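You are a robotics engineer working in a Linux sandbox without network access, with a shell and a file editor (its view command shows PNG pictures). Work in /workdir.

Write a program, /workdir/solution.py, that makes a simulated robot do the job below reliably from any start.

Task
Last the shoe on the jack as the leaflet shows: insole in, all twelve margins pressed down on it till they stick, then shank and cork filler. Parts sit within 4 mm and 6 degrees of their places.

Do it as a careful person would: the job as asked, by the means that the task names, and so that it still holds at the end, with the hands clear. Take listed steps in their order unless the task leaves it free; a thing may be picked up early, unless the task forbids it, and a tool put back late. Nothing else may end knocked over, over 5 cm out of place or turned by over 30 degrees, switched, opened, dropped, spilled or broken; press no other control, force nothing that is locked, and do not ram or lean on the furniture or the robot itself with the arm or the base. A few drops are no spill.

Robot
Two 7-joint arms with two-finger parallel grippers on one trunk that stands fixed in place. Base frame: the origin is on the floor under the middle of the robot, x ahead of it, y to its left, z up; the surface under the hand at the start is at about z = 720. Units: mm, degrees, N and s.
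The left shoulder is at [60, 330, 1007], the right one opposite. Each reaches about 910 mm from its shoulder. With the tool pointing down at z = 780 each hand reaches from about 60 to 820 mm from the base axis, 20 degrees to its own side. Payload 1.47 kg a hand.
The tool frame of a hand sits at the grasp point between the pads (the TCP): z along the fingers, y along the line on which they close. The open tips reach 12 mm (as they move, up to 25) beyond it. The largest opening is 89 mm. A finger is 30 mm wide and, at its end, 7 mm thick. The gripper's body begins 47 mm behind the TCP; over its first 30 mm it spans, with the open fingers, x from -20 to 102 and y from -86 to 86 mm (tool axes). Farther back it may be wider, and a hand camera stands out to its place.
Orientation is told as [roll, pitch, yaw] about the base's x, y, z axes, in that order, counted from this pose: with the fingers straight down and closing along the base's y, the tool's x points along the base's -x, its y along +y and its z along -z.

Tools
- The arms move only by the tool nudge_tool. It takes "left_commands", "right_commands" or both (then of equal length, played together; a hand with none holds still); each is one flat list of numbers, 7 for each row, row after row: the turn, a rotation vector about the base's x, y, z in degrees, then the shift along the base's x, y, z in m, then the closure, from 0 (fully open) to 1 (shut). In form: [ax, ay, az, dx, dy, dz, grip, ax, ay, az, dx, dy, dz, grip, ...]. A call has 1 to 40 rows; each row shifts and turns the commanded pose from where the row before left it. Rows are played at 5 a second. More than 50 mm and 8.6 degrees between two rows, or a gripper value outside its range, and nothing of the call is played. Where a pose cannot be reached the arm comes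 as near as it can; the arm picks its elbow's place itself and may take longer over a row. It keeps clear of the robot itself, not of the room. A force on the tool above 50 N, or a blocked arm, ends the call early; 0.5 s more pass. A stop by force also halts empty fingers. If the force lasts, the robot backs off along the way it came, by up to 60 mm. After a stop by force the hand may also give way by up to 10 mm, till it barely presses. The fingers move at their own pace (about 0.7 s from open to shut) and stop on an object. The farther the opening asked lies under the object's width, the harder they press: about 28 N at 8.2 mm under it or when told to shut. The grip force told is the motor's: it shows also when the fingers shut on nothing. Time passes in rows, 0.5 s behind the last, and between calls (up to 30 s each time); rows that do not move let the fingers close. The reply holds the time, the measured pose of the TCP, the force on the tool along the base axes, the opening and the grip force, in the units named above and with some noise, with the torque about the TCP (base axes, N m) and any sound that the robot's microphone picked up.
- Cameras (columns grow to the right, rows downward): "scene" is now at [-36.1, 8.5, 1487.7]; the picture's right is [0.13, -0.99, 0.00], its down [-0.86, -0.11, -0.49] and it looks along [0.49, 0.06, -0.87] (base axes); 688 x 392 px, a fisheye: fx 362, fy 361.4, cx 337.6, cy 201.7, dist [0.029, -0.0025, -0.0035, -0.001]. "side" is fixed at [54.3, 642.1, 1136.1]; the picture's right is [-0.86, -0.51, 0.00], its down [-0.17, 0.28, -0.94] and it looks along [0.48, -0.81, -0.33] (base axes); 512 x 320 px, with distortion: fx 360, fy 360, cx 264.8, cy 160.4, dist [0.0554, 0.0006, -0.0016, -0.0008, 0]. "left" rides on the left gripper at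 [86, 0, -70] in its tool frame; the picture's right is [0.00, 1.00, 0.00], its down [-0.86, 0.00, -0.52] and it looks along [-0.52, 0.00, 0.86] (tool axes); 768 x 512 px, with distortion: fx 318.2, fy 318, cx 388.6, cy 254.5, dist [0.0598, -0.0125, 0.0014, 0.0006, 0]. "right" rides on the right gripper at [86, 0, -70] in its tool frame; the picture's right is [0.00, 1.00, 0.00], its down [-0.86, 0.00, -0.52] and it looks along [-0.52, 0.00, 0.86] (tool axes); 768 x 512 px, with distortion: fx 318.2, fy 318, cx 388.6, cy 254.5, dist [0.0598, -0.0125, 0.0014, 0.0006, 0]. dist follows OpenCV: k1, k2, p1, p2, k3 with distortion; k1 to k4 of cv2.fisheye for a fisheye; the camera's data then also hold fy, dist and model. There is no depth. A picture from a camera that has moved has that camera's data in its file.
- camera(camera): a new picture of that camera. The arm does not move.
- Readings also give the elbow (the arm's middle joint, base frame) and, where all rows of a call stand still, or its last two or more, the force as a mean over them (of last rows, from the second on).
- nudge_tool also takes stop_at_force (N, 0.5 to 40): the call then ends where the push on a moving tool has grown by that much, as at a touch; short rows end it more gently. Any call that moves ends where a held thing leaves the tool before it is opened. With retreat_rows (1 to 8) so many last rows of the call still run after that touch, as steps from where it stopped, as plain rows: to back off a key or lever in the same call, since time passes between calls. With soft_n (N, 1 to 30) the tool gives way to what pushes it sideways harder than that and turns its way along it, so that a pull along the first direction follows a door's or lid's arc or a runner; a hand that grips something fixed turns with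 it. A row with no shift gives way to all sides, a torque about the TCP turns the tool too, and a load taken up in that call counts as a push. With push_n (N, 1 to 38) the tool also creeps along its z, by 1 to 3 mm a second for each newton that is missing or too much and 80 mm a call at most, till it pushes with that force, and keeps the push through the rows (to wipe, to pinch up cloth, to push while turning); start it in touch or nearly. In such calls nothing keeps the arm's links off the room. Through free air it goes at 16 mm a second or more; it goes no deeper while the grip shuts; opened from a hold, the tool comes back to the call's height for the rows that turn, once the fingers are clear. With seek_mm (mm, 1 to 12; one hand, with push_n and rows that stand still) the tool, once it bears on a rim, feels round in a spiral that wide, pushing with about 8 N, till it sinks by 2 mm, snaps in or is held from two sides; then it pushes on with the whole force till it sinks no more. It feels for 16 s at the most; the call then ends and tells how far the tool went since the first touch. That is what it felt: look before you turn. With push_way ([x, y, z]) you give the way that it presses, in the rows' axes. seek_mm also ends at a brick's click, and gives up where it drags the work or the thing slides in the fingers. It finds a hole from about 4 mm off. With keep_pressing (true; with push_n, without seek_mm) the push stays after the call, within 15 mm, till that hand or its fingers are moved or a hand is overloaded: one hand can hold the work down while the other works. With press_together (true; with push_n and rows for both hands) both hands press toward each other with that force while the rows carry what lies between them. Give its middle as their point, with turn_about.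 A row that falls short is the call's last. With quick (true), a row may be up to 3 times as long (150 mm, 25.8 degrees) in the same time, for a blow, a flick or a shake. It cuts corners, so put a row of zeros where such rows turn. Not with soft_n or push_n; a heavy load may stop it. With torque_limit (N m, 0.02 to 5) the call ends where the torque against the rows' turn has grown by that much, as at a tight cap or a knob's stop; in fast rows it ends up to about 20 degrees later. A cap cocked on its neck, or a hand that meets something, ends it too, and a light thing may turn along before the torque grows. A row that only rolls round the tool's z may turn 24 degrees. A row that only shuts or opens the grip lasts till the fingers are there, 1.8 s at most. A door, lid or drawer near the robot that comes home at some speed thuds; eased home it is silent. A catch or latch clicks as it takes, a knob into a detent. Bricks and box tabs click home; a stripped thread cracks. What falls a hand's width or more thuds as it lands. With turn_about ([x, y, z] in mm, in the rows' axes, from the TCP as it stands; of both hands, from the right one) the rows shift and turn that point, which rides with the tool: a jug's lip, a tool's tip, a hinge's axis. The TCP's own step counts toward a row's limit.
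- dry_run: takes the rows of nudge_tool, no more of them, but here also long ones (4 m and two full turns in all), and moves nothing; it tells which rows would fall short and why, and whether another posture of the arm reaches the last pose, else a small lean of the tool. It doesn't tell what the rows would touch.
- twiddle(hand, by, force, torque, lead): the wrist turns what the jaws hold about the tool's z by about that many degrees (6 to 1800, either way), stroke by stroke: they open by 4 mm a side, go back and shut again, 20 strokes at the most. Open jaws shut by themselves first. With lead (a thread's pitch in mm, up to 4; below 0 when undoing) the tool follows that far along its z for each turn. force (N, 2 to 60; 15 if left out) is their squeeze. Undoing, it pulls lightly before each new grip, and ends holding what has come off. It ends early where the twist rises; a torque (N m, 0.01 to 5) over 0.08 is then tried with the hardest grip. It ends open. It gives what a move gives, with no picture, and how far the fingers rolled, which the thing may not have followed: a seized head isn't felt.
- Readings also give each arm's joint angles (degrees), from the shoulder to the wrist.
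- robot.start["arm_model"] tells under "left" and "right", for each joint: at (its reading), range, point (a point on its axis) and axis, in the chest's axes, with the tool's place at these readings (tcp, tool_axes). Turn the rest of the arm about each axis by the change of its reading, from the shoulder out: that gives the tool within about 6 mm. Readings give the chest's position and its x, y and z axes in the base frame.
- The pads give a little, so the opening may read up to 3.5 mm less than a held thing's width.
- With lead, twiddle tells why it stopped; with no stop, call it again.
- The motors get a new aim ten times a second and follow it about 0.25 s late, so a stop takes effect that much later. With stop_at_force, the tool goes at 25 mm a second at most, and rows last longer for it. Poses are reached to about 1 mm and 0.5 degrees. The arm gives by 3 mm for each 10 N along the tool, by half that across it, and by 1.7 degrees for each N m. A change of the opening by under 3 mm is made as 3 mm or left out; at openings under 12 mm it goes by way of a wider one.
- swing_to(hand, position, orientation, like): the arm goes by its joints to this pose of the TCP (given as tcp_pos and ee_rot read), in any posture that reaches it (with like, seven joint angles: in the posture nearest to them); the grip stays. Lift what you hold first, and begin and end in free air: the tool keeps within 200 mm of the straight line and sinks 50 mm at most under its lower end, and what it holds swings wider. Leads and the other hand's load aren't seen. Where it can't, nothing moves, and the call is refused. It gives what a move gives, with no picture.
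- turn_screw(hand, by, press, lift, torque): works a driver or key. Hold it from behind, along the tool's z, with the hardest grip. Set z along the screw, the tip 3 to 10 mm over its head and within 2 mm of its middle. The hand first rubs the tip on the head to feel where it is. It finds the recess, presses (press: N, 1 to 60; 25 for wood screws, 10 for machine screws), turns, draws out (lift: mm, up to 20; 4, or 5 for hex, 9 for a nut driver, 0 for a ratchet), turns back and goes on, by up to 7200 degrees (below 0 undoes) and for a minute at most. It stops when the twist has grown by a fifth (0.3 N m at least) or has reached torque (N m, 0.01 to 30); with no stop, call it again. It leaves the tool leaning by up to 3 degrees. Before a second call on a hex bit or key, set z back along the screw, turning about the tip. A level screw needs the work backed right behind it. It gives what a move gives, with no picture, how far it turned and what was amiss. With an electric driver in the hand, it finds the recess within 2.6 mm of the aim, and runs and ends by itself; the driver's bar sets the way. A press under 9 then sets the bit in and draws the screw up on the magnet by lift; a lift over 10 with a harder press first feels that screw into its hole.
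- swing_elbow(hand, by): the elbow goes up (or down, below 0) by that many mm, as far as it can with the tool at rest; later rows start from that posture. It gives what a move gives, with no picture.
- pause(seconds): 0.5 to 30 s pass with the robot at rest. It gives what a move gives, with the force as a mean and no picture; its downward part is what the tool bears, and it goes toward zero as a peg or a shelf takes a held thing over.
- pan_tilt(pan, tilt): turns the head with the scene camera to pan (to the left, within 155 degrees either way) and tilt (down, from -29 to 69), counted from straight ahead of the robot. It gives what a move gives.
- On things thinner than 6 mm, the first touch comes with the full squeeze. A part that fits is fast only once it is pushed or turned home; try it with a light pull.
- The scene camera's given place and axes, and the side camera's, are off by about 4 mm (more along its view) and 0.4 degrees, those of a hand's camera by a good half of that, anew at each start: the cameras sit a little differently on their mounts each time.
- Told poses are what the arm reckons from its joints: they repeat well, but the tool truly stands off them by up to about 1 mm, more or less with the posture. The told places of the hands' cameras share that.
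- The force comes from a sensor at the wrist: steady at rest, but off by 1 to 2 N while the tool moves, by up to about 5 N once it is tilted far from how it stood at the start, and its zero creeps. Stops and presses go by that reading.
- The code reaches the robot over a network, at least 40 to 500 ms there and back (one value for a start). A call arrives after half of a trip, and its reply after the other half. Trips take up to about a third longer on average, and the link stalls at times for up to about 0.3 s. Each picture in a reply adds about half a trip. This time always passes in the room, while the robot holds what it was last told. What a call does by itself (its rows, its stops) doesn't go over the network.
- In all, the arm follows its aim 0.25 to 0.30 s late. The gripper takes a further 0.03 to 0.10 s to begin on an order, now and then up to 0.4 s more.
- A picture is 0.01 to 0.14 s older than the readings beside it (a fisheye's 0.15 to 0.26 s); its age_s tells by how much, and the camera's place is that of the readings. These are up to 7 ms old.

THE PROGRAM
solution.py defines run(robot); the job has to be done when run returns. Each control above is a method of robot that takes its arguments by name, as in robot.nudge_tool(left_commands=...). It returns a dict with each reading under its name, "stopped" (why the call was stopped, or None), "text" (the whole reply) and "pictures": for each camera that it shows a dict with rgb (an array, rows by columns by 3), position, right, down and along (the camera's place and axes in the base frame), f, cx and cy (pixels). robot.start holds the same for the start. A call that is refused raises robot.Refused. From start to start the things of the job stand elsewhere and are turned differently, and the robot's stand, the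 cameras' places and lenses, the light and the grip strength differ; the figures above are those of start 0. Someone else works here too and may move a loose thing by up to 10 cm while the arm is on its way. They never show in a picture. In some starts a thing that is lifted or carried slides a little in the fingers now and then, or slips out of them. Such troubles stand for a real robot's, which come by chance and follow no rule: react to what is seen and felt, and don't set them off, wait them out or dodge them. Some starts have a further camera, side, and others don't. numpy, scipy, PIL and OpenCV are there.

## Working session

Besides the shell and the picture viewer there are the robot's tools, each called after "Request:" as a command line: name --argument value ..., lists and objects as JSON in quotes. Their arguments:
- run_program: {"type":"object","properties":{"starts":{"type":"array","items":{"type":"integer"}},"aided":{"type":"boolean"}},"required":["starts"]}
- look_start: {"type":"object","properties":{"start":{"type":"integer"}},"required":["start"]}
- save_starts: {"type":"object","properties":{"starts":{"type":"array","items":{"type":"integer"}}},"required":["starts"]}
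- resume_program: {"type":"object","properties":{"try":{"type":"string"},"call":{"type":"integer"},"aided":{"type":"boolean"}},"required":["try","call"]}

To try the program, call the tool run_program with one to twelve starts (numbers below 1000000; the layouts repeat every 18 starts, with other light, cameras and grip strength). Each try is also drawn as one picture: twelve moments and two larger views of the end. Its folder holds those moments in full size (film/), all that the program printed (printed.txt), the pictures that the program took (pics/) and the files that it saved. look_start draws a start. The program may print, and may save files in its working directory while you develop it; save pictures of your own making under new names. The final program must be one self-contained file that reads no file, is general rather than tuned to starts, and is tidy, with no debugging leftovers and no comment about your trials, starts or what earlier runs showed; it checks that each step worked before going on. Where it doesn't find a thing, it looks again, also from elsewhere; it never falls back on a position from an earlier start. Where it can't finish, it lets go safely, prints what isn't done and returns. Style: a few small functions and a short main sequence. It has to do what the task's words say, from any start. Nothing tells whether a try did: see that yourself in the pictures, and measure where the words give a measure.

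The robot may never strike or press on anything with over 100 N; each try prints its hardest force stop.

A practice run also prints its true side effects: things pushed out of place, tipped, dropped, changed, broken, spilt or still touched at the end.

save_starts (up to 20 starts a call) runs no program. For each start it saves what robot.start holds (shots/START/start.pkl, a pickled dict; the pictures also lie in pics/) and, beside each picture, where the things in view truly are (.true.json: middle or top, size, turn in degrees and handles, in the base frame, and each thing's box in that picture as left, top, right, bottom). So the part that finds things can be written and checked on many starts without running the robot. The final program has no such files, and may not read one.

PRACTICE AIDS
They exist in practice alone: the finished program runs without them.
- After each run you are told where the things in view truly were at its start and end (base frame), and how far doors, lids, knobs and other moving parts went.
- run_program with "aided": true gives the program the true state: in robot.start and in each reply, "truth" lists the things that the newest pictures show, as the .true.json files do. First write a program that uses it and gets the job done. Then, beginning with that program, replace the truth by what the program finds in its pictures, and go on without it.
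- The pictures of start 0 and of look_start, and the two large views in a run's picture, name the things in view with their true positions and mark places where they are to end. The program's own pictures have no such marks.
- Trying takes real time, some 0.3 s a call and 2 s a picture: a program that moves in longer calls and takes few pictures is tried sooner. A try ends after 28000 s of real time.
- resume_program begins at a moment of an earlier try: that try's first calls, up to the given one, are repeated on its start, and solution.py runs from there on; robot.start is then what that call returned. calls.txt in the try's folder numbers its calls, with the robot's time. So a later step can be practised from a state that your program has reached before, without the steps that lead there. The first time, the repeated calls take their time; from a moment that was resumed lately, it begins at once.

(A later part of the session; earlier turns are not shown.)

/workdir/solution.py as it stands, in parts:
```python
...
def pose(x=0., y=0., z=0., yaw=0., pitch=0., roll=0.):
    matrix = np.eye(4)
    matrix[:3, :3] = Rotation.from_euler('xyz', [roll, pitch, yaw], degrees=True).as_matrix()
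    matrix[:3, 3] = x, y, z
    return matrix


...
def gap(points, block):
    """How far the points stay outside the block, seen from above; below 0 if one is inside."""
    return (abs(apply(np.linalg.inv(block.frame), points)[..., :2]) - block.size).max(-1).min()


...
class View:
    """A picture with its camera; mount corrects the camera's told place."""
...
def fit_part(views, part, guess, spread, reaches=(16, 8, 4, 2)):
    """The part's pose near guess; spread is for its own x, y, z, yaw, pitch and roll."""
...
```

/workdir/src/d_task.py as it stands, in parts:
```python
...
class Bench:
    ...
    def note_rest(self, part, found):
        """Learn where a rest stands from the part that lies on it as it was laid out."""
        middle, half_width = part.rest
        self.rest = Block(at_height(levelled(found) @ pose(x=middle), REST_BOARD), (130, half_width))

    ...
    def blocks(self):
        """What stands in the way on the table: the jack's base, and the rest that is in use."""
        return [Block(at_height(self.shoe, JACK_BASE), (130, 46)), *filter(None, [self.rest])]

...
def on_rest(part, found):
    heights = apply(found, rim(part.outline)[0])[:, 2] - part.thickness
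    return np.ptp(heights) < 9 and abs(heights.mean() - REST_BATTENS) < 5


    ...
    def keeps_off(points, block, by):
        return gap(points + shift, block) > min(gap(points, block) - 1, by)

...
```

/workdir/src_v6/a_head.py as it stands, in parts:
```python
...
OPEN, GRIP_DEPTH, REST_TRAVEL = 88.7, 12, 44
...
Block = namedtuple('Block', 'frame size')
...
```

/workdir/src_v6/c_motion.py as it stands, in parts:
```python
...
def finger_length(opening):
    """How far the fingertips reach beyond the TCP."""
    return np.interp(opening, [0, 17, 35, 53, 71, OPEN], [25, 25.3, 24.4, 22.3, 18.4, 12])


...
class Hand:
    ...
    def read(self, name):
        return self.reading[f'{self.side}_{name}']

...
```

```bash
cd /workdir && cat src/a_head.py src/b_vision.py
```

```text
"""Last a shoe on the jack: insole, twelve margins, shank, cork filler.

Units are mm, degrees and N. A pose is a 4 x 4 matrix in the base frame. A part's
frame lies in its top face, x toward the toe. A hand's frame lies at the TCP and is
parallel to the base frame while the fingers point down and close along y.
"""
from collections import namedtuple
from contextlib import suppress
from functools import lru_cache
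from heapq import heappop, heappush
from itertools import product

import cv2
import numpy as np
from scipy.optimize import least_squares
from scipy.spatial.transform import Rotation

TABLE_TOP, JACK_BASE, REST_BOARD, REST_BATTENS, LAST_TOP, HINGE = 720, 730, 740, 750, 834, 837
SAFE_HEIGHT, TRAVEL_HEIGHT, LOOK_HEIGHT = 890, 925, 1030
OPEN, GRIP_DEPTH, REST_TRAVEL = 88.7, 12, 44
PARKED_JOINTS = [44, -51, -30, 135, -23, 91, -157]

SOLE = np.array([
    (-141, -2.5), (-138, -13.5), (-132.7, -20.6), (-125.2, -25.6), (-113.7, -29.2), (-89.8, -31.2),
    (-44.7, -29.8), (-14.8, -32.1), (-2.3, -34.4), (20.2, -39.9), (42.2, -42.9), (54.2, -43.4),
    (73.2, -41.4), (86.7, -38.7), (105.3, -31.3), (127.8, -19.8), (136, -14.1), (141, -7.7),
    (141, 12.3), (136.2, 21), (124.7, 28.6), (109.3, 35.9), (97.8, 39.8), (85.8, 42.5),
    (72.8, 43.3), (57.8, 43), (43.3, 40.8), (20.2, 30.8), (5.2, 25.6), (-13.3, 21.7), (-28.3, 22.2),
    (-50.3, 24.5), (-73.8, 29), (-91.8, 30.1), (-113.3, 29.6), (-122.8, 27.4), (-132.3, 21.8),
    (-138.2, 13.8), (-141, 4.5)])
CORK_SHAPE = np.array([
    (-48.8, -17.1), (-47, -20.5), (-44.5, -22), (-29.7, -23.7), (-18, -23.9), (-1.2, -22.4),
    (9.5, -20.2), (28.5, -12.2), (45.8, -2.8), (48.5, 0.1), (49, 5.9), (46, 9.9), (32, 17),
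    (13.3, 23.3), (0.5, 24.1), (-14.2, 23.8), (-24, 22.8), (-45.5, 13.2), (-48.7, 9.4)])
SHANK_SHAPE = np.array([(-50, -4), (-46, -8), (46, -8), (50, -4),
                        (50, 4), (46, 8), (-46, 8), (-50, 4)], float)

# colours: the ends of the part's range, as log red/green, log green/blue and log brightness
#   counted from the table's; spread: how far they stray.
# dots: (x, y, z, radius) of rivets or holes.
# grips: (x, y, yaw, width) of places where its edges run about parallel.
# handle: a further grip, by which the other hand can take it over.
# rest: the middle of its rest, counted along the part, and that rest's half width.
# play: how far it may lie off its place, along and across, before it is slid there.
Part = namedtuple('Part', 'name outline colours spread dots thickness grips handle rest play',
                  defaults=[(), 0, (), None, None, None])
LAST = Part('last', SOLE, ((-0.2, 0.05, 0.2), (-0.28, 0.4, -0.1)), (0.07, 0.12, 0.5))
INSOLE = Part('insole', SOLE, ((0.005, 0.14, 0.05), (0.07, 0.29, -0.8)), (0.025, 0.05, 0.35),
              dots=((-72, -2.7, 1.2, 2.4), (-2, -2.7, 1.2, 2.4)), thickness=3.4,
              grips=((-26, -4.1, -3.4, 56), (-110, -0.4, -1.5, 60.5)), handle=(-68, -1.5, -3, 60),
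              rest=(0, 35), play=(1.8, 1.8))
SHANK = Part('shank', SHANK_SHAPE, ((0.1, -0.13, -0.4), (0.38, 0.18, -0.75)), (0.05, 0.07, 0.45),
             dots=((-35, 0, 0, 2.75), (35, 0, 0, 2.75)), thickness=4,
             grips=((0, 0, 0, 16),), rest=(80, 25), play=(2, 2))
CORK = Part('cork filler', CORK_SHAPE, ((0.24, 0.35, -0.08), (0.39, 0.5, -1.05)), (0.05, 0.1, 0.35),
            thickness=4, grips=((-7, 0, 2.6, 47),), handle=(28, 2.5, 2, 42),
            rest=(-67, 25), play=(1.8, 1.2))

# Where the parts are laid. Folding the toe margins pushes the insole back a little.
INSOLE_ON_LAST, SHANK_ON_INSOLE, CORK_ON_LAST = (0.7, 0, 3.4), (-37, -2.7, 4), (72.8, 0.3, 7.4)

# A level rectangle: the frame in the middle of its top, and its half length and half width.
Block = namedtuple('Block', 'frame size')

# The margins in the leaflet's order: the middle of the hinge and its heading, inward to its left.
MARGINS = (
    {'toe tip': (142.5, 3, 90), 'inner toe': (111.6, 36, 157.6), 'outer toe': (111.6, -30, 26)},
    {'inner ball': (50.5, 44, 190.4), 'outer ball': (51.6, -45, 0.6),
     'inner waist': (-19.5, 27, 184), 'outer waist': (-19.5, -36, -7.5)},
    {'inner quarter': (-83.5, 31, 175.4), 'outer quarter': (-83.8, -33, -0.6),
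     'inner heel corner': (-126.5, 28, 207.3), 'outer heel corner': (-126.5, -27, -28.1),
     'heel back': (-142.8, 0, -90)})

SQUARE = np.array([(x, y, 0) for x, y in product(np.linspace(-1, 1, 13), repeat=2) if 1 in (abs(x), abs(y))])

# The corners of the shut fingertips, in the hand's frame.
FINGERTIPS = np.array([(x, y, -25) for x in (-15, 15) for y in (-7, 7)])

# The straight edges of the open right-side finger against what lies behind it, in the hand's frame.
FINGER_EDGES = np.array([
    (13.96, -44.35, 22.29, 13.98, -44.35, -8.35), (9.29, -44.35, -10.84, -10.81, -44.35, -10.9),
    (-15, -47.2, -11.27, -15, -51.27, -11.24), (-15, -52.26, -8.75, -15, -52.27, 4.58),
    (-14, -53.91, 6.95, -14, -54.02, 26.57), (-17, -52.55, 29.46, -17, -55.13, 30.04)]).reshape(-1, 2, 3)


# ---------------------------------------------------------------- geometry

def pose(x=0., y=0., z=0., yaw=0., pitch=0., roll=0.):
    matrix = np.eye(4)
    matrix[:3, :3] = Rotation.from_euler('xyz', [roll, pitch, yaw], degrees=True).as_matrix()
    matrix[:3, 3] = x, y, z
    return matrix


def apply(frame, points):
    return np.asarray(points, float) @ frame[:3, :3].T + frame[:3, 3]


def heading(frame):
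    return np.degrees(np.arctan2(frame[1, 0], frame[0, 0]))


def tilt(frame):
    return np.degrees(np.arccos(min(frame[2, 2], 1)))


def wrap(angle, period=360):
    return (angle + period / 2) % period - period / 2


def raised(frame, by):
    return pose(z=by) @ frame


def at_height(frame, z):
    return raised(frame, z - frame[2, 3])


def levelled(frame):
    return pose(*frame[:3, 3], heading(frame))


def relative(frame, base):
    return np.linalg.inv(base) @ frame


def distance(frame, other):
    """The level distance between two frames."""
    return np.linalg.norm((frame - other)[:2, 3])


def angles(frame):
    """Yaw, pitch and roll."""
    return Rotation.from_matrix(frame[:3, :3]).as_euler('xyz', degrees=True)[::-1]


def gap(points, block):
    """How far the points stay outside the block, seen from above; below 0 if one is inside."""
    return (abs(apply(np.linalg.inv(block.frame), points)[..., :2]) - block.size).max(-1).min()


def upturned(part):
    """The part as it looks when it lies face down, with its frame in the face that is up."""
    return part._replace(outline=part.outline[::-1] * [1, -1], dots=(),
                         grips=[(x, -y, -yaw, width) for x, y, yaw, width in part.grips])


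def rim(outline, count=120):
    """Evenly spaced points on an anticlockwise outline, and their outward normals."""
    ring = np.vstack([outline, outline[:1]])
    run = np.r_[0, np.cumsum(np.linalg.norm(np.diff(ring, axis=0), axis=1))]
    at = np.linspace(0, run[-1], count, endpoint=False)
    points = np.column_stack([np.interp(at, run, ring[:, 0]), np.interp(at, run, ring[:, 1]), 0 * at])
    normals = np.cross(np.roll(points, -1, 0) - np.roll(points, 1, 0), [0, 0, 1])
    return points, normals / np.linalg.norm(normals, axis=1, keepdims=True)


# ---------------------------------------------------------------- vision

class View:
    """A picture with its camera; mount corrects the camera's told place."""

    def __init__(self, picture, mount=np.eye(4), table_colour=None):
        self.picture, self.table_colour, self.likenesses = picture, table_colour, {}
        self.frame = np.eye(4)
        self.frame[:3] = np.column_stack([picture[k] for k in ('right', 'down', 'along', 'position')])
        self.frame = self.frame @ mount
        self.rgb = cv2.GaussianBlur(np.asarray(picture['rgb'], np.float32), (0, 0), 0.8)
        log = np.log(self.rgb + 10)
        self.colours = np.dstack([log[..., 0] - log[..., 1], log[..., 1] - log[..., 2], log[..., 1]])

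    def project(self, points):
        p, k = self.picture, self.picture['dist']
        local = (points - self.frame[:3, 3]) @ self.frame[:3, :3]
        x, y = (local[..., i] / np.maximum(local[..., 2], 1e-3) for i in (0, 1))
        r2 = x * x + y * y + 1e-12
        if p['model'] == 'fisheye':
            angle = np.arctan(np.sqrt(r2))
            scale = angle * np.polyval([*k[3::-1], 1], angle ** 2) / np.sqrt(r2)
            x, y = x * scale, y * scale
        else:
            r2 = np.minimum(r2, 3)
            scale = 1 + r2 * (k[0] + r2 * (k[1] + r2 * k[4]))
            x, y = (x * scale + 2 * k[2] * x * y + k[3] * (r2 + 2 * x * x),
                    y * scale + 2 * k[3] * x * y + k[2] * (r2 + 2 * y * y))
        return np.stack([p['cx'] + p['f'] * x, p['cy'] + p['fy'] * y], -1)

    def learn_table_colour(self, shoe):
        """Take the commonest light colour where the table lies on the near side of the leaflet."""
        grid = apply(at_height(shoe, TABLE_TOP), np.mgrid[-260:120:12, -300:301:12, :1].T[0])
        colours = sample(self.colours, self.project(grid)).reshape(-1, 3)
        near = (abs(colours[:, None] - colours) < [0.02, 0.035, 0.4]).all(2)
        self.table_colour = np.median(colours[near[(near.sum(1) * np.exp(2 * colours[:, 2])).argmax()]], 0)

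    def likeness(self, part):
        """How well each pixel has the part's colour, from 0 to 1."""
        if part.name not in self.likenesses:
            first, last = (self.table_colour + part.colours) / part.spread
            away, axis = self.colours / part.spread - first, last - first
            away -= np.clip(away @ axis / (axis @ axis), 0, 1)[..., None] * axis
            self.likenesses[part.name] = np.exp(-0.5 * (away ** 2).sum(2)).astype(np.float32)
        return self.likenesses[part.name]


def sample(image, pixels):
    pixels = np.clip(pixels, -9, 2000).astype(np.float32)
    return cv2.remap(image, pixels[..., 0], pixels[..., 1], cv2.INTER_LINEAR)


def search(view, part, centre, height, radius, roll=0, cell=2.):
    """Where within radius of centre the part's outline, narrowed by the roll, best holds its colour."""
    half = int((abs(part.outline).max() + 12) / cell)
    steps = np.arange(-half - int(radius / cell), half + int(radius / cell) + 1) * cell
    x, y = np.meshgrid(centre[0] + steps, centre[1] + steps)
    top_view = sample(view.likeness(part), view.project(np.dstack([x, y, np.full_like(x, height)])))
    best = (-1, None)
    for yaw in range(-88, 92 if part is SHANK else 272, 4):
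        corners = part.outline @ pose(yaw=yaw, roll=roll)[:2, :2].T / cell + half
        inside = np.zeros((2 * half + 1,) * 2, np.uint8)
        cv2.fillPoly(inside, [np.int32(corners * 16)], 1, shift=4)
        around = cv2.dilate(inside, np.ones((3, 3), np.uint8), iterations=int(9 / cell)) - inside
        template = np.float32(inside / inside.sum() - around / around.sum())
        _, score, _, (i, j) = cv2.minMaxLoc(cv2.matchTemplate(top_view, template, cv2.TM_CCORR))
        if score > best[0]:
            best = (score, pose(x[j + half, i + half], y[j + half, i + half], height, yaw))
    return best


def find_edges(view, likeness, pixels, normals, reach):
    """Where the likeness ends along the normals, within reach of the pixels, and how surely."""
    contrast = view.rgb @ np.float32([[1, 0, 0.1], [-1, 1, 0.1], [0, -1, 0.1]])
    lines = pixels[:, None] + np.arange(-reach - 3, reach + 3.01, 0.25)[:, None] * normals[:, None]
    along = normals[:, None, ::-1] * [1, -1]
    colour, like = (sum(sample(image, lines + k * along) for k in (-1.5, 0, 1.5)) / 3
                    for image in (contrast, likeness))
    step = np.linalg.norm(colour[:, 16:-8] - colour[:, 8:-16], axis=2)
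    leaves = np.clip(like[:, :-24] - like[:, 24:], 0, 1)
    rows, best = np.arange(len(pixels)), (np.sqrt(step) * np.minimum(leaves, 0.3)).argmax(1)
    visible = ((pixels > 3) & (pixels < np.array(likeness.shape[::-1]) - 4)).all(1)
    weight = visible * np.minimum(leaves[rows, best] / 0.2, 1) * np.minimum(step[rows, best] / 4, 1)
    return lines[rows, best + 12], normals, weight, visible


def fit_edges(likenesses, edges, spread, reaches):
    """Fit a model to the edges in one or more views; its parameters and the share that fits.

    edges(x, view) gives the pixels of the model's points and a normal pointing out of it at each.
    The parameters x are expected within spread of zero; reaches are search widths in pixels.
    """
    x = np.zeros(len(spread))
    for reach in reaches:
        finds = [find_edges(view, like, *edges(x, view), reach) for view, like in likenesses.items()]
        found, normals, weight, visible = map(np.concatenate, zip(*finds))

        def misses(x):
            return ((np.vstack([edges(x, view)[0] for view in likenesses]) - found) * normals).sum(1)

        scale = max(reach / 5, 0.5)
        x = least_squares(lambda x: np.r_[weight * robust(misses(x), scale), x / spread], x,
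                          x_scale=spread, max_nfev=15).x
    return x, np.mean((abs(misses(x)) < 1.5) & (weight > 0.4)) / max(visible.mean(), 0.7)


def robust(misses, scale):
    """Residuals whose squares give the Cauchy loss."""
    return np.sign(misses) * np.sqrt(np.log1p((misses / scale) ** 2))


def pixel_normals(view, points, tangents):
    pixels = view.project(points)
    along = view.project(points + 0.3 * tangents) - pixels
    along /= np.linalg.norm(along, axis=1, keepdims=True) + 1e-9
    return pixels, along[:, ::-1] * [-1, 1]


def silhouette(part, camera):
    """Points and tangents of the part's edges for a camera at that place, all in the part's frame."""
    points, normals = rim(part.outline) if part.outline is not None else np.zeros((2, 0, 3))
    points[((camera - points) * normals).sum(1) > 0, 2] -= part.thickness / 2
    tangents = np.cross([0, 0, 1], normals)
    for *centre, radius in part.dots:
        axis = (camera - centre) / np.linalg.norm(camera - centre) if centre[2] else [0, 0, 1]
        ring = np.cross(axis, rim(np.array([(1, 0), (0, 1), (-1, 0), (0, -1)]), 12)[0])
        ring /= np.linalg.norm(ring, axis=1, keepdims=True)
        points = np.vstack([points, centre + radius * ring])
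        tangents = np.vstack([tangents, np.cross(ring, axis)])
    return points, tangents


def fit_part(views, part, guess, spread, reaches=(16, 8, 4, 2)):
    """The part's pose near guess; spread is for its own x, y, z, yaw, pitch and roll."""
    shapes = {view: silhouette(part, relative(view.frame, guess)[:3, 3]) for view in views}

    def edges(x, view):
        frame, (points, tangents) = guess @ pose(*x), shapes[view]
        return pixel_normals(view, apply(frame, points), tangents @ frame[:3, :3].T)

    x, share = fit_edges({view: view.likeness(part) for view in views}, edges, np.array(spread), reaches)
    return guess @ pose(*x), share


def fit_mount(picture, hand):
    """How a hand's camera really sits, from the outlines of its open fingers."""
    view = View(picture)
    told = view.frame
    lines = [np.linspace(a, b, int(np.linalg.norm(b - a) / 2) + 2) for a, b in FINGER_EDGES]
    points = np.vstack(lines)
    tangents = np.vstack([np.gradient(line, axis=0) for line in lines])
    points = apply(hand, np.vstack([points, points * [1, -1, 1]]))
    tangents = np.vstack([tangents, tangents * [-1, 1, -1]]) @ hand[:3, :3].T

    def edges(x, view):
        view.frame = told @ pose(*x)
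        return pixel_normals(view, points, tangents)

    dark = np.clip(1 - view.rgb.mean(2) / 160, 0, 1)
    x, share = fit_edges({view: dark}, edges, np.array([2, 2, 2, .25, .25, .25]), (24, 12, 6, 3, 2))
    return pose(*x), share
```

```bash
cd /workdir && cat src/c_motion.py
```

```text
# ---------------------------------------------------------------- motion

class Unfinished(Exception):
    """A step that could not be done."""


def finger_length(opening):
    """How far the fingertips reach beyond the TCP."""
    return np.interp(opening, [0, 17, 35, 53, 71, OPEN], [25, 25.3, 24.4, 22.3, 18.4, 12])


def touching(spot, yaw, side=(1, 0), lean=0):
    """The frame of a hand that leans to that side and has its shut fingertips on the spot."""
    axis = np.array([-side[1], side[0], 0]) / np.hypot(*side[:2])
    tool = pose(yaw=yaw)
    tool[:3, :3] = Rotation.from_rotvec(axis * lean, degrees=True).as_matrix() @ tool[:3, :3]
    corners = apply(tool, FINGERTIPS)
    return pose(*spot - np.average(corners, 0, np.exp(-corners[:, 2]))) @ tool


class Hand:
    """One arm with its gripper and camera, and the last's pose as this hand measures it."""

    def __init__(self, robot, side):
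        self.robot, self.side, self.reading = robot, side, robot.start
        self.sign = 1 if side == 'left' else -1
        self.shoulder = np.array([60, 330 * self.sign])
        self.opening, self.taken_from = OPEN, None
        self.mount, self.table_colour, self.shoe = np.eye(4), None, None

    def read(self, name):
        return self.reading[f'{self.side}_{name}']

    def frame(self):
        return pose(*self.read('tcp_pos'), *self.read('ee_rot')[::-1])

    def easy_yaw(self, yaw):
        """The yaw, kept away from the end of the wrist's range."""
        return self.sign * max(self.sign * wrap(yaw), -20)

    def coordinates(self, frame):
        """Position, yaw, pitch and roll, with the yaw within the range that the wrist can turn."""
        yaw, pitch, roll = angles(frame)
        middle = 105 * self.sign
        return np.r_[frame[:3, 3], middle + wrap(yaw - middle), pitch, roll]

    def rows(self, targets, step, turn):
        rows, here = [], self.frame()
        for target in targets:
            start, end = self.coordinates(here), self.coordinates(target)
            count = max(np.linalg.norm((end - start)[:3]) / step, abs(end - start)[3:].sum() / turn, 1)
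            for point in np.linspace(start, end, int(np.ceil(count)) + 1)[1:]:
                there = pose(*point)
                rotation = Rotation.from_matrix(there[:3, :3] @ here[:3, :3].T).as_rotvec(degrees=True)
                rows.append([*rotation, *(there - here)[:3, 3] / 1000])
                here = there
        return rows

    def commands(self, rows):
        closure = 1 - self.opening / OPEN
        return {f'{self.side}_commands': [float(value) for row in rows for value in (*row, closure)]}

    def reaches(self, *targets):
        return 'every row is in reach' in self.robot.dry_run(**self.commands(self.rows(targets, 2000, 100)))

    def move(self, *targets, step=45, rest=0, **options):
        """Go through the targets by step mm a row, then stand for rest rows; False if cut short."""
        rows = self.rows(targets, step, 8) + [[0] * 6] * rest
        for first in range(0, len(rows), 40):
            self.reading = self.robot.nudge_tool(**self.commands(rows[first:first + 40]), **options)
            if self.reading['stopped'] or any('out of reach' in key for key in self.reading):
                return False
        return True

    def travel(self, target, step=45):
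        """Go up, across above the shoe, and down to the target; False if cut short."""
        up, over = (at_height(frame, max(frame[2, 3], TRAVEL_HEIGHT)) for frame in (self.frame(), target))
        if self.move(up, over, target, step=step):
            return True
        out_of_reach = not self.reading['stopped'] and self.frame()[2, 3] > SAFE_HEIGHT
        return out_of_reach and self.move(over, target, step=step)

    def rise(self, step=25):
        self.move(at_height(self.frame(), TRAVEL_HEIGHT), step=step)

    def feel(self, target, step=4, force=4):
        """Go slowly to the target; False if something is touched on the way."""
        return self.move(target, step=step, stop_at_force=force)

    def press(self, force):
        self.move(rest=10, push_n=force, push_way=[0, 0, -1])

    def drag(self, target, force, step):
        """Go to the target while pressing down with that force; stop where something is in the way."""
        self.move(target, step=step, rest=2, push_n=force, push_way=[0, 0, -1], stop_at_force=14)

    def grip(self, opening):
        self.opening = min(max(opening, 0), OPEN)
        self.move(rest=2)

    def holds(self):
        return 2.5 < self.read('gripper_width') - self.opening < 13

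    def let_go(self):
        self.grip(self.opening + 15)
        self.taken_from = None
        self.rise(step=15)

    def put_back(self):
        """Set a held part down where it was taken from."""
        if self.taken_from is not None and self.holds() and self.travel(raised(self.taken_from, 40), 25):
            self.feel(self.taken_from, step=3, force=3)
            self.let_go()

    def park(self):
        """Go to the hand's own side of the bench, the elbow outward; False if it does not get there."""
        home = [330, 350 * self.sign, 1060]
        if np.allclose(self.read('joint angles'), PARKED_JOINTS, atol=5):
            return True
        if not (self.travel(pose(*home)) or self.travel(pose(*home))):
            return False
        with suppress(self.robot.Refused):
            self.reading = self.robot.swing_to(hand=self.side, position=home, orientation=[0, 0, 0],
                                               like=PARKED_JOINTS)
        return True

    def view(self):
        return View(self.robot.camera(camera=self.side)['pictures'][self.side], self.mount, self.table_colour)

    def look_from(self, spot, height, yaw=0):
        """A view with the TCP at that height and the camera as near above the spot as it gets."""
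        wanted = pose(*spot[:2], height, self.easy_yaw(yaw)) @ pose(x=86)
        back = self.shoulder - wanted[:2, 3]
        frames = [pose(*back * by / np.linalg.norm(back)) @ wanted for by in range(0, 200, 25)]
        self.opening = OPEN
        self.travel(next(filter(self.reaches, frames), wanted))
        return self.view()

    def calibrate(self, shoe):
        """Learn the camera's mount and the table's colour from a picture beside the shoe."""
        for along in (-60, 0, -120):
            view = self.look_from(apply(shoe, [along, 110 * self.sign, 0]), LOOK_HEIGHT)
            mount, share = fit_mount(view.picture, self.frame())
            if share > 0.6:
                view.learn_table_colour(shoe)
                self.mount, self.table_colour = mount, view.table_colour
                return
        raise Unfinished(f'the {self.side} camera does not show its fingers')
```

```bash
cd /workdir && cat src/d_task.py
```

```text
# ---------------------------------------------------------------- finding things

class Bench:
    """The robot's hands and what is known of the shoe and the rests."""

    def __init__(self, robot):
        self.robot = robot
        self.left, self.right = self.hands = Hand(robot, 'left'), Hand(robot, 'right')
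        self.shoe, self.shoe_top = None, HINGE + 23
        self.rest, self.rest_slid = None, np.zeros(3)

    def use(self, hand):
        """Make way for this hand."""
        for other in self.hands:
            if other is not hand and not other.park():
                raise Unfinished(f'the {other.side} hand does not get out of the way')
        return hand

    def hands_for(self, frame):
        """Both hands, first the one on the side of the shoe where the frame lies."""
        return self.hands if relative(frame, self.shoe)[1, 3] > 20 else self.hands[::-1]

    def outward(self, frame):
        """The level direction away from the jack on the frame's side."""
        return self.shoe[:3, 1] * np.sign(relative(frame, self.shoe)[1, 3])

    def note_rest(self, part, found):
        """Learn where a rest stands from the part that lies on it as it was laid out."""
        middle, half_width = part.rest
        self.rest = Block(at_height(levelled(found) @ pose(x=middle), REST_BOARD), (130, half_width))

    def rest_leeway(self):
        """How much farther the rest may be slid."""
        return 0 if self.rest is None else REST_TRAVEL - np.linalg.norm(self.rest_slid)

    def blocks(self):
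        """What stands in the way on the table: the jack's base, and the rest that is in use."""
        return [Block(at_height(self.shoe, JACK_BASE), (130, 46)), *filter(None, [self.rest])]

    def overview(self, part, centre, height, radius):
        """Where the head's camera sees the part, roughly."""
        self.use(None)
        view = View(self.robot.camera(camera='scene')['pictures']['scene'])
        view.learn_table_colour(pose(500, 0))
        return search(view, part, centre, height, radius)


def measure_last(hand, rough):
    """The last's pose as this hand sees it, or None."""
    hand.calibrate(rough)
    view = hand.look_from(apply(rough, [-110, 0, 0]), LOOK_HEIGHT, heading(rough))
    score, guess = search(view, LAST, rough[:2, 3], LAST_TOP, 60)
    if score < 0.3:
        return None
    view = hand.look_from(apply(guess, [-132, 0, 0]), 960, heading(guess))
    found, share = fit_part([view], LAST, guess, (4, 4, .01, 3, .01, .01))
    return found if share > 0.45 else None


def find_shoe(bench):
    for pan in (None, 0, -25, 25):
        if pan is not None:
            bench.robot.pan_tilt(pan=pan, tilt=55)
        score, rough = bench.overview(LAST, (500, 0), LAST_TOP, 400)
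        if score < 0.25:
            continue
        for hand in bench.right, bench.left:
            bench.shoe = hand.shoe = measure_last(bench.use(hand), rough)
        if all(hand.shoe is not None for hand in bench.hands):
            return
    raise Unfinished('the last was not found')


def recognise(views, part, centre):
    """The face of the part that is up (itself or its upturned twin) and its pose, or None."""
    best, best_share = None, 0.5
    for roll, level in product((0, 55), (REST_BATTENS, TABLE_TOP, HINGE)):
        for face in [part] if part is SHANK else [part, upturned(part)]:
            score, guess = search(views[0], face, centre, level + part.thickness + roll / 5, 200, roll)
            for way in {roll, -roll} if score > 0.15 else ():
                found, share = fit_part(views, face, guess @ pose(roll=way), (6, 6, 8, 4, 6, 10), (12, 6, 3, 2))
                if share > best_share and tilt(found) < 85:
                    best, best_share = (face, found), share
        if best_share > 0.9:
            break
    return best


def look_for(bench, part, place):
    """Recognise the part in two pictures of that place."""
    hand = bench.use(bench.hands_for(place)[0])
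    spots = [place[:2, 3] + bench.shoe[:2, 1] * outward * hand.sign - [100, 0] for outward in (35, 130)]
    return recognise([hand.look_from(spot, LOOK_HEIGHT) for spot in spots], part, place[:2, 3])


def locate(bench, part, near):
    """Look for the part where it was last, where the head sees it, then round the jack."""
    def places():
        if near is not None:
            yield near
        yield bench.overview(part, bench.shoe[:2, 3], REST_BATTENS + part.thickness, 330)[1]
        for along, across in product((0, -170, 120), (-130, 130)):
            yield bench.shoe @ pose(along, across)

    for place in places():
        seen = look_for(bench, part, place)
        if seen is not None and distance(seen[1], place) > 80:
            seen = look_for(bench, part, seen[1])
        if seen is not None:
            return seen
    raise Unfinished(f'the {part.name} was not found')


def refit(view, part, guess):
    """The part's pose if it lies about as guessed or has slid a little from there, else None."""
    best, best_share = fit_part([view], part, guess, (3, 3, 2, 3, 2, 2))
    for slip in pose(-10), pose(10), pose(z=-7), pose(pitch=-10), pose(pitch=10), pose(-20), pose(20):
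        if best_share < 0.85:
            found, share = fit_part([view], part, guess @ slip, (5, 3, 4, 3, 5, 2), (24, 12, 6, 3, 2))
            if share > best_share + 0.05:
                best, best_share = found, share
    return best if best_share > 0.35 else None


# ---------------------------------------------------------------- making room for the gripper

def on_shoe(found):
    return found[2, 3] > LAST_TOP - 10


def on_rest(part, found):
    heights = apply(found, rim(part.outline)[0])[:, 2] - part.thickness
    return np.ptp(heights) < 9 and abs(heights.mean() - REST_BATTENS) < 5


def grasp(found, grip, turn):
    """The hand's frame for a grip from the heel (turn 0) or from the toe (180), the fingers upright."""
    x, y, yaw, width = grip
    spot = found @ pose(x, y, 0, yaw + turn)
    yaw, pitch, _ = angles(spot)
    lower_edge = spot[2, 3] - abs(spot[2, 1]) * width / 2
    return pose(*spot[:2, 3], lower_edge, yaw, pitch * (abs(pitch) > 5)) @ pose(z=finger_length(width) - GRIP_DEPTH)


def clearance(bench, frame, opening):
    """The gap between the shoe's outline and those parts of the gripper that go below its top."""
    knuckle = np.interp(opening, [8, 30, 64, OPEN], [56, 65, 78.5, 86])
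    boxes = [(0, 15, opening / 2 + 8, -8), (0, 9, knuckle, 40), (0, 37, 52, 47),
             (-52, 53, 22, 65), (30, 30, 35, 80)]
    points = apply(frame, np.vstack([SQUARE * [long, wide, 0] + [x, 0, z] for x, long, wide, z in boxes]))
    low = apply(np.linalg.inv(bench.shoe), points[points[:, 2] < bench.shoe_top])
    return min((-cv2.pointPolygonTest(np.float32(SOLE), (x, y), True) for x, y, _ in low), default=99)


def has_room(bench, found, grip, turn, spare):
    """Whether the gripper keeps off the shoe, and its fingers off what stands higher than the part."""
    frame, opening = grasp(found, grip, turn), grip[3] + 7
    fingers = apply(frame, SQUARE * [15, opening / 2 + 8, 0] + [0, 0, GRIP_DEPTH - finger_length(opening)])
    higher = [block for block in bench.blocks() if block.frame[2, 3] > fingers[:, 2].mean() - 3]
    return (all(gap(fingers, block) > spare for block in higher)
            and clearance(bench, frame, opening) > spare + (10 if bench.shoe_top > HINGE + 10 else 4))


def can_slide(bench, part, found, shift):
    """Whether the part may be slid that far: on its rest, with its rest, or over the free table."""
    def keeps_off(points, block, by):
        return gap(points + shift, block) > min(gap(points, block) - 1, by)

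    if on_rest(part, found):
        if part.name == INSOLE.name:
            middle = Block(bench.rest.frame, (45, 20))
            return gap(found[:3, 3] + shift, middle) <= max(gap(found[:3, 3], middle), 0)
        board = apply(bench.rest.frame, SQUARE * [*bench.rest.size, 0])
        return np.linalg.norm(bench.rest_slid + shift) < REST_TRAVEL and keeps_off(board, bench.blocks()[0], 5)
    edge = apply(found, rim(part.outline)[0])
    beside = [Block(bench.shoe @ pose(*at), (200, 400)) for at in ((-390, 0), (0, 635), (0, -635), (380, 0))]
    return (all(keeps_off(edge, block, -3) for block in bench.blocks() + beside[3:])
            and all(keeps_off(found[:3, 3], block, 0) for block in beside[:3]))


def trapped(bench, part, found):
    """Whether the part has fallen between the jack and a rest that may still be slid away."""
    return (bench.rest_leeway() > 8 and not on_rest(part, found)
            and (bench.rest.frame - found)[:3, 3] @ bench.outward(found) > 0
            and gap(apply(found, rim(part.outline)[0]), bench.rest) < 30)


def slides(bench, part, found):
    """The shifts that sliding the part can give, the shortest first, each with its first stretch."""
    downhill = found[:2, 2] @ bench.shoe[:2, :2] * (tilt(found) > 15)
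    queue, seen = [] if trapped(bench, part, found) else [(0, (0, 0), None)], {(0, 0)}
    while queue:
        _, cell, stretch = heappop(queue)
        shift = 5 * bench.shoe[:3, :2] @ cell
        if can_slide(bench, part, found, shift):
            stretch = shift if np.linalg.norm(shift) < 60 else stretch
            yield shift, stretch
            for near in set(product(*((at - 1, at, at + 1) for at in cell))) - seen:
                seen.add(near)
                heappush(queue, (np.hypot(*near) - downhill @ near, near, stretch))


def plan(bench, part, found, place, stuck):
    """A hand, a grip that reaches both part and place, and the slide that has to come first, if any."""
    @lru_cache
    def reaches(hand, grip, turn):
        take, give = (grasp(at, grip, turn) @ pose(yaw=-4 * hand.sign) for at in (found, hand.shoe @ place))
        return hand.reaches(at_height(take, TRAVEL_HEIGHT), take, at_height(give, TRAVEL_HEIGHT), give)

    grips = part.grips[:1] if stuck and not on_rest(part, found) else part.grips
    options = [(grip, turn) for turn in (0, 180) for grip in grips]
    must_slide = stuck or tilt(found) > 28
    for hand in map(bench.use, bench.hands_for(found)):
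        for option in options:
            free = on_shoe(found) or not must_slide and has_room(bench, found, *option, 0)
            if free and reaches(hand, *option):
                return hand, option, None
        for shift, stretch in slides(bench, part, found):
            for option in options if np.linalg.norm(shift) > 12 * must_slide else ():
                if has_room(bench, pose(*shift) @ found, *option, 5) and reaches(hand, *option):
                    return hand, option, stretch
    return None


def rub(hand, touch, force, motion=None, step=3):
    """Press with the shut fingertips at the touch, and take what lies there along by the motion."""
    hand.opening = 0
    if hand.travel(at_height(touch, TRAVEL_HEIGHT)) and hand.feel(raised(touch, 15)):
        if not hand.feel(raised(touch, -8), step=1.5, force=1.5):
            hand.press(force)
            if motion is not None:
                hand.drag(motion @ hand.frame(), force, step)
    hand.rise()


def slide_home(hand, found, target, yaw):
    """Slide and turn a part that lies on the shoe to the target."""
    motion = at_height(target, found[2, 3]) @ np.linalg.inv(levelled(found))
    rub(hand, touching(found[:3, 3], yaw), 2.5, motion, step=1)


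def slide(bench, hand, spot, shift, force):
    """Slide the thing whose top and heading the spot gives, leaning the hand away from the shoe.

    A hand that has to lean far is turned crosswise, so that its knuckles stay above the rest.
    """
    lengthwise = product((0, 10, 20), (wrap(heading(spot), 180), heading(bench.shoe)))
    crosswise = product((25, 32, 40), [heading(bench.shoe) + 90 * hand.sign])
    for lean, yaw in (*lengthwise, *crosswise):
        touch = touching(spot[:3, 3], hand.easy_yaw(yaw), bench.outward(spot), lean)
        way = [pose(*by * shift) @ touch for by in (0, 0.5, 1)]
        clear = min(clearance(bench, at, 0) for at in way) > 9
        if clear and hand.reaches(at_height(touch, TRAVEL_HEIGHT), *way):
            return rub(hand, touch, force, pose(*shift))
    raise Unfinished('a part lies too near the jack')


def slide_rest(bench, hand, shift):
    slide(bench, hand, bench.rest.frame, shift, 8)
    bench.rest = Block(pose(*0.8 * shift) @ bench.rest.frame, bench.rest.size)
    bench.rest_slid = bench.rest_slid + shift


def make_room(bench, hand, part, found, shift):
    """Slide the part by the shift; a filler that lies on its rest goes along with the rest."""
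    if part.name == INSOLE.name:
        slide(bench, hand, found @ pose(x=-37), shift, 3)
    elif on_rest(part, found):
        slide_rest(bench, hand, shift)
    else:
        slide(bench, hand, found, shift, 3)


def widen_gap(bench, part):
    """Slide the rest away from the jack as far as it may go, to free a part that lies between them."""
    if bench.rest_leeway() < 8:
        raise Unfinished(f'the gripper finds no way to the {part.name}')
    hand = bench.use(bench.hands_for(bench.rest.frame)[0])
    slide_rest(bench, hand, bench.rest_leeway() * bench.outward(bench.rest.frame))


# ---------------------------------------------------------------- picking and placing

def in_hand(hand, part, held):
    """The held part's pose in the hand, measured anew; None if it is gone or has swung away."""
    seen = refit(hand.view(), part, hand.frame() @ held) if hand.holds() else None
    return None if seen is None else relative(seen, hand.frame())


def reach_down(hand, target, width):
    """Lower the open fingers beside a part of that width; False if they don't get below its top."""
    hand.feel(raised(target, 20), step=4)
    if hand.feel(target, step=2, force=3):
        return True
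    touch, length = hand.frame(), finger_length(hand.opening)
    hand.move(raised(touch, finger_length(width) - length))  # the fingers lengthen as they shut
    return touch[2, 3] < max(target[2, 3] + GRIP_DEPTH - 2, TABLE_TOP + length + 2)


def take(hand, part, found, grip, turn):
    """Grip the part and lift it; its pose in the hand, or None with the hand empty."""
    hand.opening, over = grip[3] + 7, raised(grasp(found, grip, turn), 32)
    if not (hand.travel(at_height(over, TRAVEL_HEIGHT)) and hand.feel(over, 5)):
        return None
    seen = refit(hand.view(), part, found)
    if seen is None or distance(seen, found) > 6 or not reach_down(hand, grasp(seen, grip, turn), grip[3]):
        return None
    hand.grip(grip[3] - 10)
    hand.taken_from, held = hand.frame(), relative(seen, hand.frame())
    for height, step in ((hand.frame()[2, 3] + 20, 5), (TRAVEL_HEIGHT, 25)):
        hand.move(at_height(hand.taken_from, height), step=step)
        held = in_hand(hand, part, held)
        if held is None:
            hand.feel(raised(hand.taken_from, 1), step=3)
            hand.let_go()
            break
    return held


def hand_over(giver, taker, part, held, turn):
    """Pass a part that is held face down to the other hand; its pose in that hand, or None."""
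    meeting, askew = pose(400, 0, 1050), np.degrees(np.arctan2(-held[1, 2], held[2, 2]))
    if not giver.travel(meeting @ pose(pitch=22, roll=-90 * giver.sign - askew / 2), step=25):
        return None
    x, y, yaw, width = part.handle
    grip, taker.opening = pose(x, y, finger_length(width) - GRIP_DEPTH, yaw + turn), width + 20
    face = giver.frame() @ held @ pose(z=-part.thickness, roll=180)
    away = face @ grip @ pose(z=130)
    arrived = taker.travel(away) and taker.feel(face @ grip @ pose(z=32), 5)
    face = refit(taker.view(), part, face) if arrived else None
    if face is not None and taker.feel(face @ grip, step=2):
        taker.grip(width - 10)
    if not taker.holds():
        taker.grip(width + 20)
        taker.move(away, step=15)
        return None
    held = relative(face, taker.frame())
    giver.grip(giver.opening + 30)
    giver.move(giver.frame() @ pose(z=130), step=15)
    return held if giver.park() and taker.move(meeting, step=25) else None


def pick(bench, part, place, near):
    """Find the part and take it; the hand, and the part's pose in that hand.

    A part on the shoe that the fingers can't get hold of is slid to its place; the pose is then None.
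    """
    misses = 0
    for _ in range(20):
        face, found = locate(bench, part, near)
        if on_rest(part, found) and (near is None or bench.rest is None or gap(found[:3, 3], bench.rest) > 0):
            bench.note_rest(part, found)
        way, near = plan(bench, face, found, place, stuck=misses > 1), found
        if way is None:
            widen_gap(bench, part)
            continue
        hand, (grip, turn), shift = way
        if shift is not None:
            make_room(bench, hand, face, found, shift)
            misses = 0
            continue
        if misses > 1 and on_shoe(found) and face is part:
            slide_home(hand, found, hand.shoe @ place, heading(hand.frame()))
            return hand, None
        held = take(hand, face, found, grip, turn)
        misses += held is None
        if held is not None and face is not part:
            giver, hand = hand, bench.left if hand is bench.right else bench.right
            held = hand_over(giver, hand, part, held, turn)
            if held is None:
                bench.use(giver).put_back()
        if held is not None:
            return hand, held
    raise Unfinished(f'the {part.name} could not be picked up')


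def put(hand, part, held, place):
    """Bring the held part down over its place and let it go; False if it is lost on the way."""
    target = raised(hand.shoe @ place, 12 if part is INSOLE else 0)
    over = raised(target, 75 if part is INSOLE else 50)
    hand.move(at_height(levelled(hand.frame() @ held), over[2, 3]) @ np.linalg.inv(held), step=25)
    if not hand.move(over @ np.linalg.inv(held), step=25) and hand.holds():
        raise Unfinished(f'the way to the shoe is blocked for the {part.name}')
    for height, step in ((16, 4), (0, 1)):
        seen = in_hand(hand, part, held)
        held = held if seen is None else seen
        if not (hand.holds() and hand.feel(raised(target, height) @ np.linalg.inv(held), step, force=2)):
            break
    kept = hand.holds()
    hand.let_go()
    return kept


def inspect(hand, part, target):
    """The part's pose counted from the target, or None if it does not lie about there."""
    heel = part.outline[:, 0].min()
    view = hand.look_from(apply(target, [heel, 0, 0]), 900 - 0.42 * heel, heading(target))
    seen = refit(view, part, target)
    if seen is None or distance(seen, target) > 6:
        seen = refit(view, part, search(view, part, target[:2, 3], target[2, 3], 20)[1])
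    if seen is None or distance(seen, target) > 20 or tilt(seen) > (8 if part is INSOLE else 40):
        return None
    error = relative(seen, target)
    return error if abs(error[2, 3]) < 7 and abs(heading(error)) < 20 else None


def close_enough(error, play, turn):
    lies_flat = error[2, 3] < 2 and tilt(error) < 8
    return lies_flat and np.linalg.norm(error[:2, 3] / play) < 1 and abs(heading(error)) < turn


def settle(hand, part, place):
    """Check the part in the shoe and slide it to its place; False if it has to be taken again."""
    target, yaw = hand.shoe @ place, heading(hand.frame())
    if part is not INSOLE:
        rub(hand, touching(target[:3, 3], yaw), 4)
    error, slack = inspect(hand, part, target), 0.4
    for _ in range(5):
        if error is None or close_enough(error, part.play, 2.5):
            break
        way = -error[:2, 3] / (np.linalg.norm(error[:2, 3]) + 1e-6)
        slide_home(hand, target @ error, target @ pose(*way * slack), yaw)
        error = inspect(hand, part, target)
        if error is not None:
            slack = np.clip(slack - error[:2, 3] @ way, 0, 2.5)
    return error is not None and close_enough(error, 3, 4.5)


def lay(bench, part, place):
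    """Lay the part in its place, which is told in the last's frame."""
    near = None
    for _ in range(5):
        hand, held = pick(bench, part, place, near)
        if (held is None or put(hand, part, held, place)) and settle(hand, part, place):
            return
        near = hand.frame()
    raise Unfinished(f'the {part.name} is not in its place')


# ---------------------------------------------------------------- the job

def hinge_frame(shoe, margin):
    return shoe @ pose(*margin[:2], HINGE - LAST_TOP, margin[2])


def fold(hand, margin):
    """Sweep a margin inward with the shut fingertips and press it down; False if out of reach."""
    hinge = hinge_frame(hand.shoe, margin)
    across = wrap(margin[2], 180)
    yaw = hand.easy_yaw(heading(hand.shoe) + (across if abs(across) < 45 else 0))
    side = hand.shoulder - hinge[:2, 3]
    for lean in (0, 8, 14, 20, 26):
        tool = touching(np.zeros(3), yaw, side, lean)
        front = (apply(tool, FINGERTIPS) @ hinge[:3, 1]).max()
        path = [pose(*apply(hinge, [0, inward, up])) @ tool
                for inward, up in ((-17 - front, 35), (-17 - front, 12), (-front, 12), (9, 6), (9, 35))]
        if hand.reaches(pose(*-12 * side / np.linalg.norm(side)) @ path[0], *path):
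            break
    else:
        return False
    hand.opening = 0
    if hand.move(at_height(hand.frame(), max(path[0][2, 3], hand.frame()[2, 3])), path[0]):
        if hand.move(*path[1:4], step=5, stop_at_force=8):
            hand.feel(raised(path[3], -8), step=1.5, force=2)
            hand.press(10)
        hand.move(at_height(hand.frame(), path[4][2, 3]), step=15)
    return True


def standing_margins(hand, margins):
    """The margins beside which the insole still shows."""
    middle = np.mean([x for x, _, _ in margins.values()])
    view = hand.look_from(apply(hand.shoe, [max(middle - 70, -132), 0, 0]), 930, heading(hand.shoe))
    likeness = view.likeness(INSOLE)
    patch = np.array([[(along, inward, 3) for along in range(-6, 7, 2)] for inward in range(8, 13)])
    return [name for name, margin in margins.items()
            if sample(likeness, view.project(apply(hinge_frame(hand.shoe, margin), patch))).mean() > 0.15]


def last_margins(bench):
    for margins in MARGINS:
        standing = list(margins)
        for _ in range(3):
            for name in standing:
                if not any(fold(bench.use(hand), margins[name]) for hand in (bench.right, bench.left)):
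                    raise Unfinished(f'the {name} margin is out of reach')
            standing = standing_margins(bench.use(bench.right), margins)
            if not standing:
                break
        else:
            raise Unfinished(f'margins that do not stick: {", ".join(standing)}')
    bench.shoe_top = HINGE + 4


def find_rivets(hand):
    """The seated insole's pose in the last's frame, measured by its rivets."""
    insole = hand.shoe @ pose(z=INSOLE.thickness)
    for along in (-90, -110, -75):
        view = hand.look_from(apply(insole, [along, 0, 0]), 890, heading(insole))
        found, share = fit_part([view], INSOLE._replace(outline=None), insole,
                                (2, 2, .01, .7, .01, .01), (12, 6, 3, 2))
        if share > 0.5:
            return relative(found, hand.shoe)
    raise Unfinished('the rivets were not found')


def lay_insole(bench):
    lay(bench, INSOLE, pose(*INSOLE_ON_LAST))
    bench.rest, bench.rest_slid = None, np.zeros(3)


def lay_shank(bench):
    lay(bench, SHANK, find_rivets(bench.use(bench.right)) @ pose(*SHANK_ON_INSOLE))


def lay_cork(bench):
    lay(bench, CORK, pose(*CORK_ON_LAST))


def run(robot):
    bench = Bench(robot)
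    steps = {'insole': lay_insole, 'margins': last_margins, 'shank': lay_shank, 'cork filler': lay_cork}
    try:
        find_shoe(bench)
        for name, step in list(steps.items()):
            step(bench)
            del steps[name]
    except (Unfinished, robot.Refused) as reason:
        print(f'Not done: {", ".join(steps)} ({reason})')
    for hand in bench.hands:
        hand.put_back()
        hand.park()
```

```bash
cd /workdir && cp -r src src_v6e && python3 - <<'EOF'
import re
def sub(path, old, new):
    s = open(path).read()
    assert s.count(old) == 1, (path, old, s.count(old))
    open(path, 'w').write(s.replace(old, new))

sub('src/a_head.py',
"SQUARE = np.array([(x, y, 0) for x, y in product(np.linspace(-1, 1, 13), repeat=2) if 1 in (abs(x), abs(y))])",
"SQUARE = np.array([(x, y, 0) for x, y in product(np.linspace(-1, 1, 13), repeat=2)\n                   if 1 in (abs(x), abs(y))])")
sub('src/c_motion.py',
"        return View(self.robot.camera(camera=self.side)['pictures'][self.side], self.mount, self.table_colour)",
"        picture = self.robot.camera(camera=self.side)['pictures'][self.side]\n        return View(picture, self.mount, self.table_colour)")
sub('src/d_task.py',
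"                found, share = fit_part(views, face, guess @ pose(roll=way), (6, 6, 8, 4, 6, 10), (12, 6, 3, 2))",
"                found, share = fit_part(views, face, guess @ pose(roll=way),\n                                        (6, 6, 8, 4, 6, 10), (12, 6, 3, 2))")
sub('src/d_task.py',
"    return pose(*spot[:2, 3], lower_edge, yaw, pitch * (abs(pitch) > 5)) @ pose(z=finger_length(width) - GRIP_DEPTH)",
"    edge = pose(*spot[:2, 3], lower_edge, yaw, pitch * (abs(pitch) > 5))\n    return edge @ pose(z=finger_length(width) - GRIP_DEPTH)")
sub('src/d_task.py',
"        return np.linalg.norm(bench.rest_slid + shift) < REST_TRAVEL and keeps_off(board, bench.blocks()[0], 5)",
"        return (np.linalg.norm(bench.rest_slid + shift) < REST_TRAVEL\n                and keeps_off(board, bench.blocks()[0], 5))")
sub('src/d_task.py',
"    beside = [Block(bench.shoe @ pose(*at), (200, 400)) for at in ((-390, 0), (0, 635), (0, -635), (380, 0))]",
"    beside = [Block(bench.shoe @ pose(*at), (200, 400))\n              for at in ((-390, 0), (0, 635), (0, -635), (380, 0))]")
sub('src/d_task.py',
"        if on_rest(part, found) and (near is None or bench.rest is None or gap(found[:3, 3], bench.rest) > 0):\n            bench.note_rest(part, found)",
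"        rest_unknown = near is None or bench.rest is None or gap(found[:3, 3], bench.rest) > 0\n        if rest_unknown and on_rest(part, found):\n            bench.note_rest(part, found)")
EOF
bash dev/build.sh && wc -l solution.py && awk 'length>108 {print FILENAME": "FNR": "length}' solution.py; grep -n -i -E "truth|open\(|import os|pickle|debug|imwrite|hook" solution.py; python3 -m pyflakes solution.py 2>/dev/null; python3 -c "import solution; print('ok')"; md5sum solution.py; diff -r src src_v6e | head -60
```

```text
1009 solution.py
ok
d1fa50c737642790e0ed07b91af92dc1  solution.py
diff -r src/a_head.py src_v6e/a_head.py
74,75c74
< SQUARE = np.array([(x, y, 0) for x, y in product(np.linspace(-1, 1, 13), repeat=2)
<                    if 1 in (abs(x), abs(y))])
---
> SQUARE = np.array([(x, y, 0) for x, y in product(np.linspace(-1, 1, 13), repeat=2) if 1 in (abs(x), abs(y))])
diff -r src/c_motion.py src_v6e/c_motion.py
130,131c130
<         picture = self.robot.camera(camera=self.side)['pictures'][self.side]
<         return View(picture, self.mount, self.table_colour)
---
>         return View(self.robot.camera(camera=self.side)['pictures'][self.side], self.mount, self.table_colour)
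diff -r src/d_task.py src_v6e/d_task.py
83,84c83
<                 found, share = fit_part(views, face, guess @ pose(roll=way),
<                                         (6, 6, 8, 4, 6, 10), (12, 6, 3, 2))
---
>                 found, share = fit_part(views, face, guess @ pose(roll=way), (6, 6, 8, 4, 6, 10), (12, 6, 3, 2))
145,146c144
<     edge = pose(*spot[:2, 3], lower_edge, yaw, pitch * (abs(pitch) > 5))
<     return edge @ pose(z=finger_length(width) - GRIP_DEPTH)
---
>     return pose(*spot[:2, 3], lower_edge, yaw, pitch * (abs(pitch) > 5)) @ pose(z=finger_length(width) - GRIP_DEPTH)
178,179c176
<         return (np.linalg.norm(bench.rest_slid + shift) < REST_TRAVEL
<                 and keeps_off(board, bench.blocks()[0], 5))
---
>         return np.linalg.norm(bench.rest_slid + shift) < REST_TRAVEL and keeps_off(board, bench.blocks()[0], 5)
181,182c178
<     beside = [Block(bench.shoe @ pose(*at), (200, 400))
<               for at in ((-390, 0), (0, 635), (0, -635), (380, 0))]
---
>     beside = [Block(bench.shoe @ pose(*at), (200, 400)) for at in ((-390, 0), (0, 635), (0, -635), (380, 0))]
357,358c353
<         rest_unknown = near is None or bench.rest is None or gap(found[:3, 3], bench.rest) > 0
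<         if rest_unknown and on_rest(part, found):
---
>         if on_rest(part, found) and (near is None or bench.rest is None or gap(found[:3, 3], bench.rest) > 0):
```

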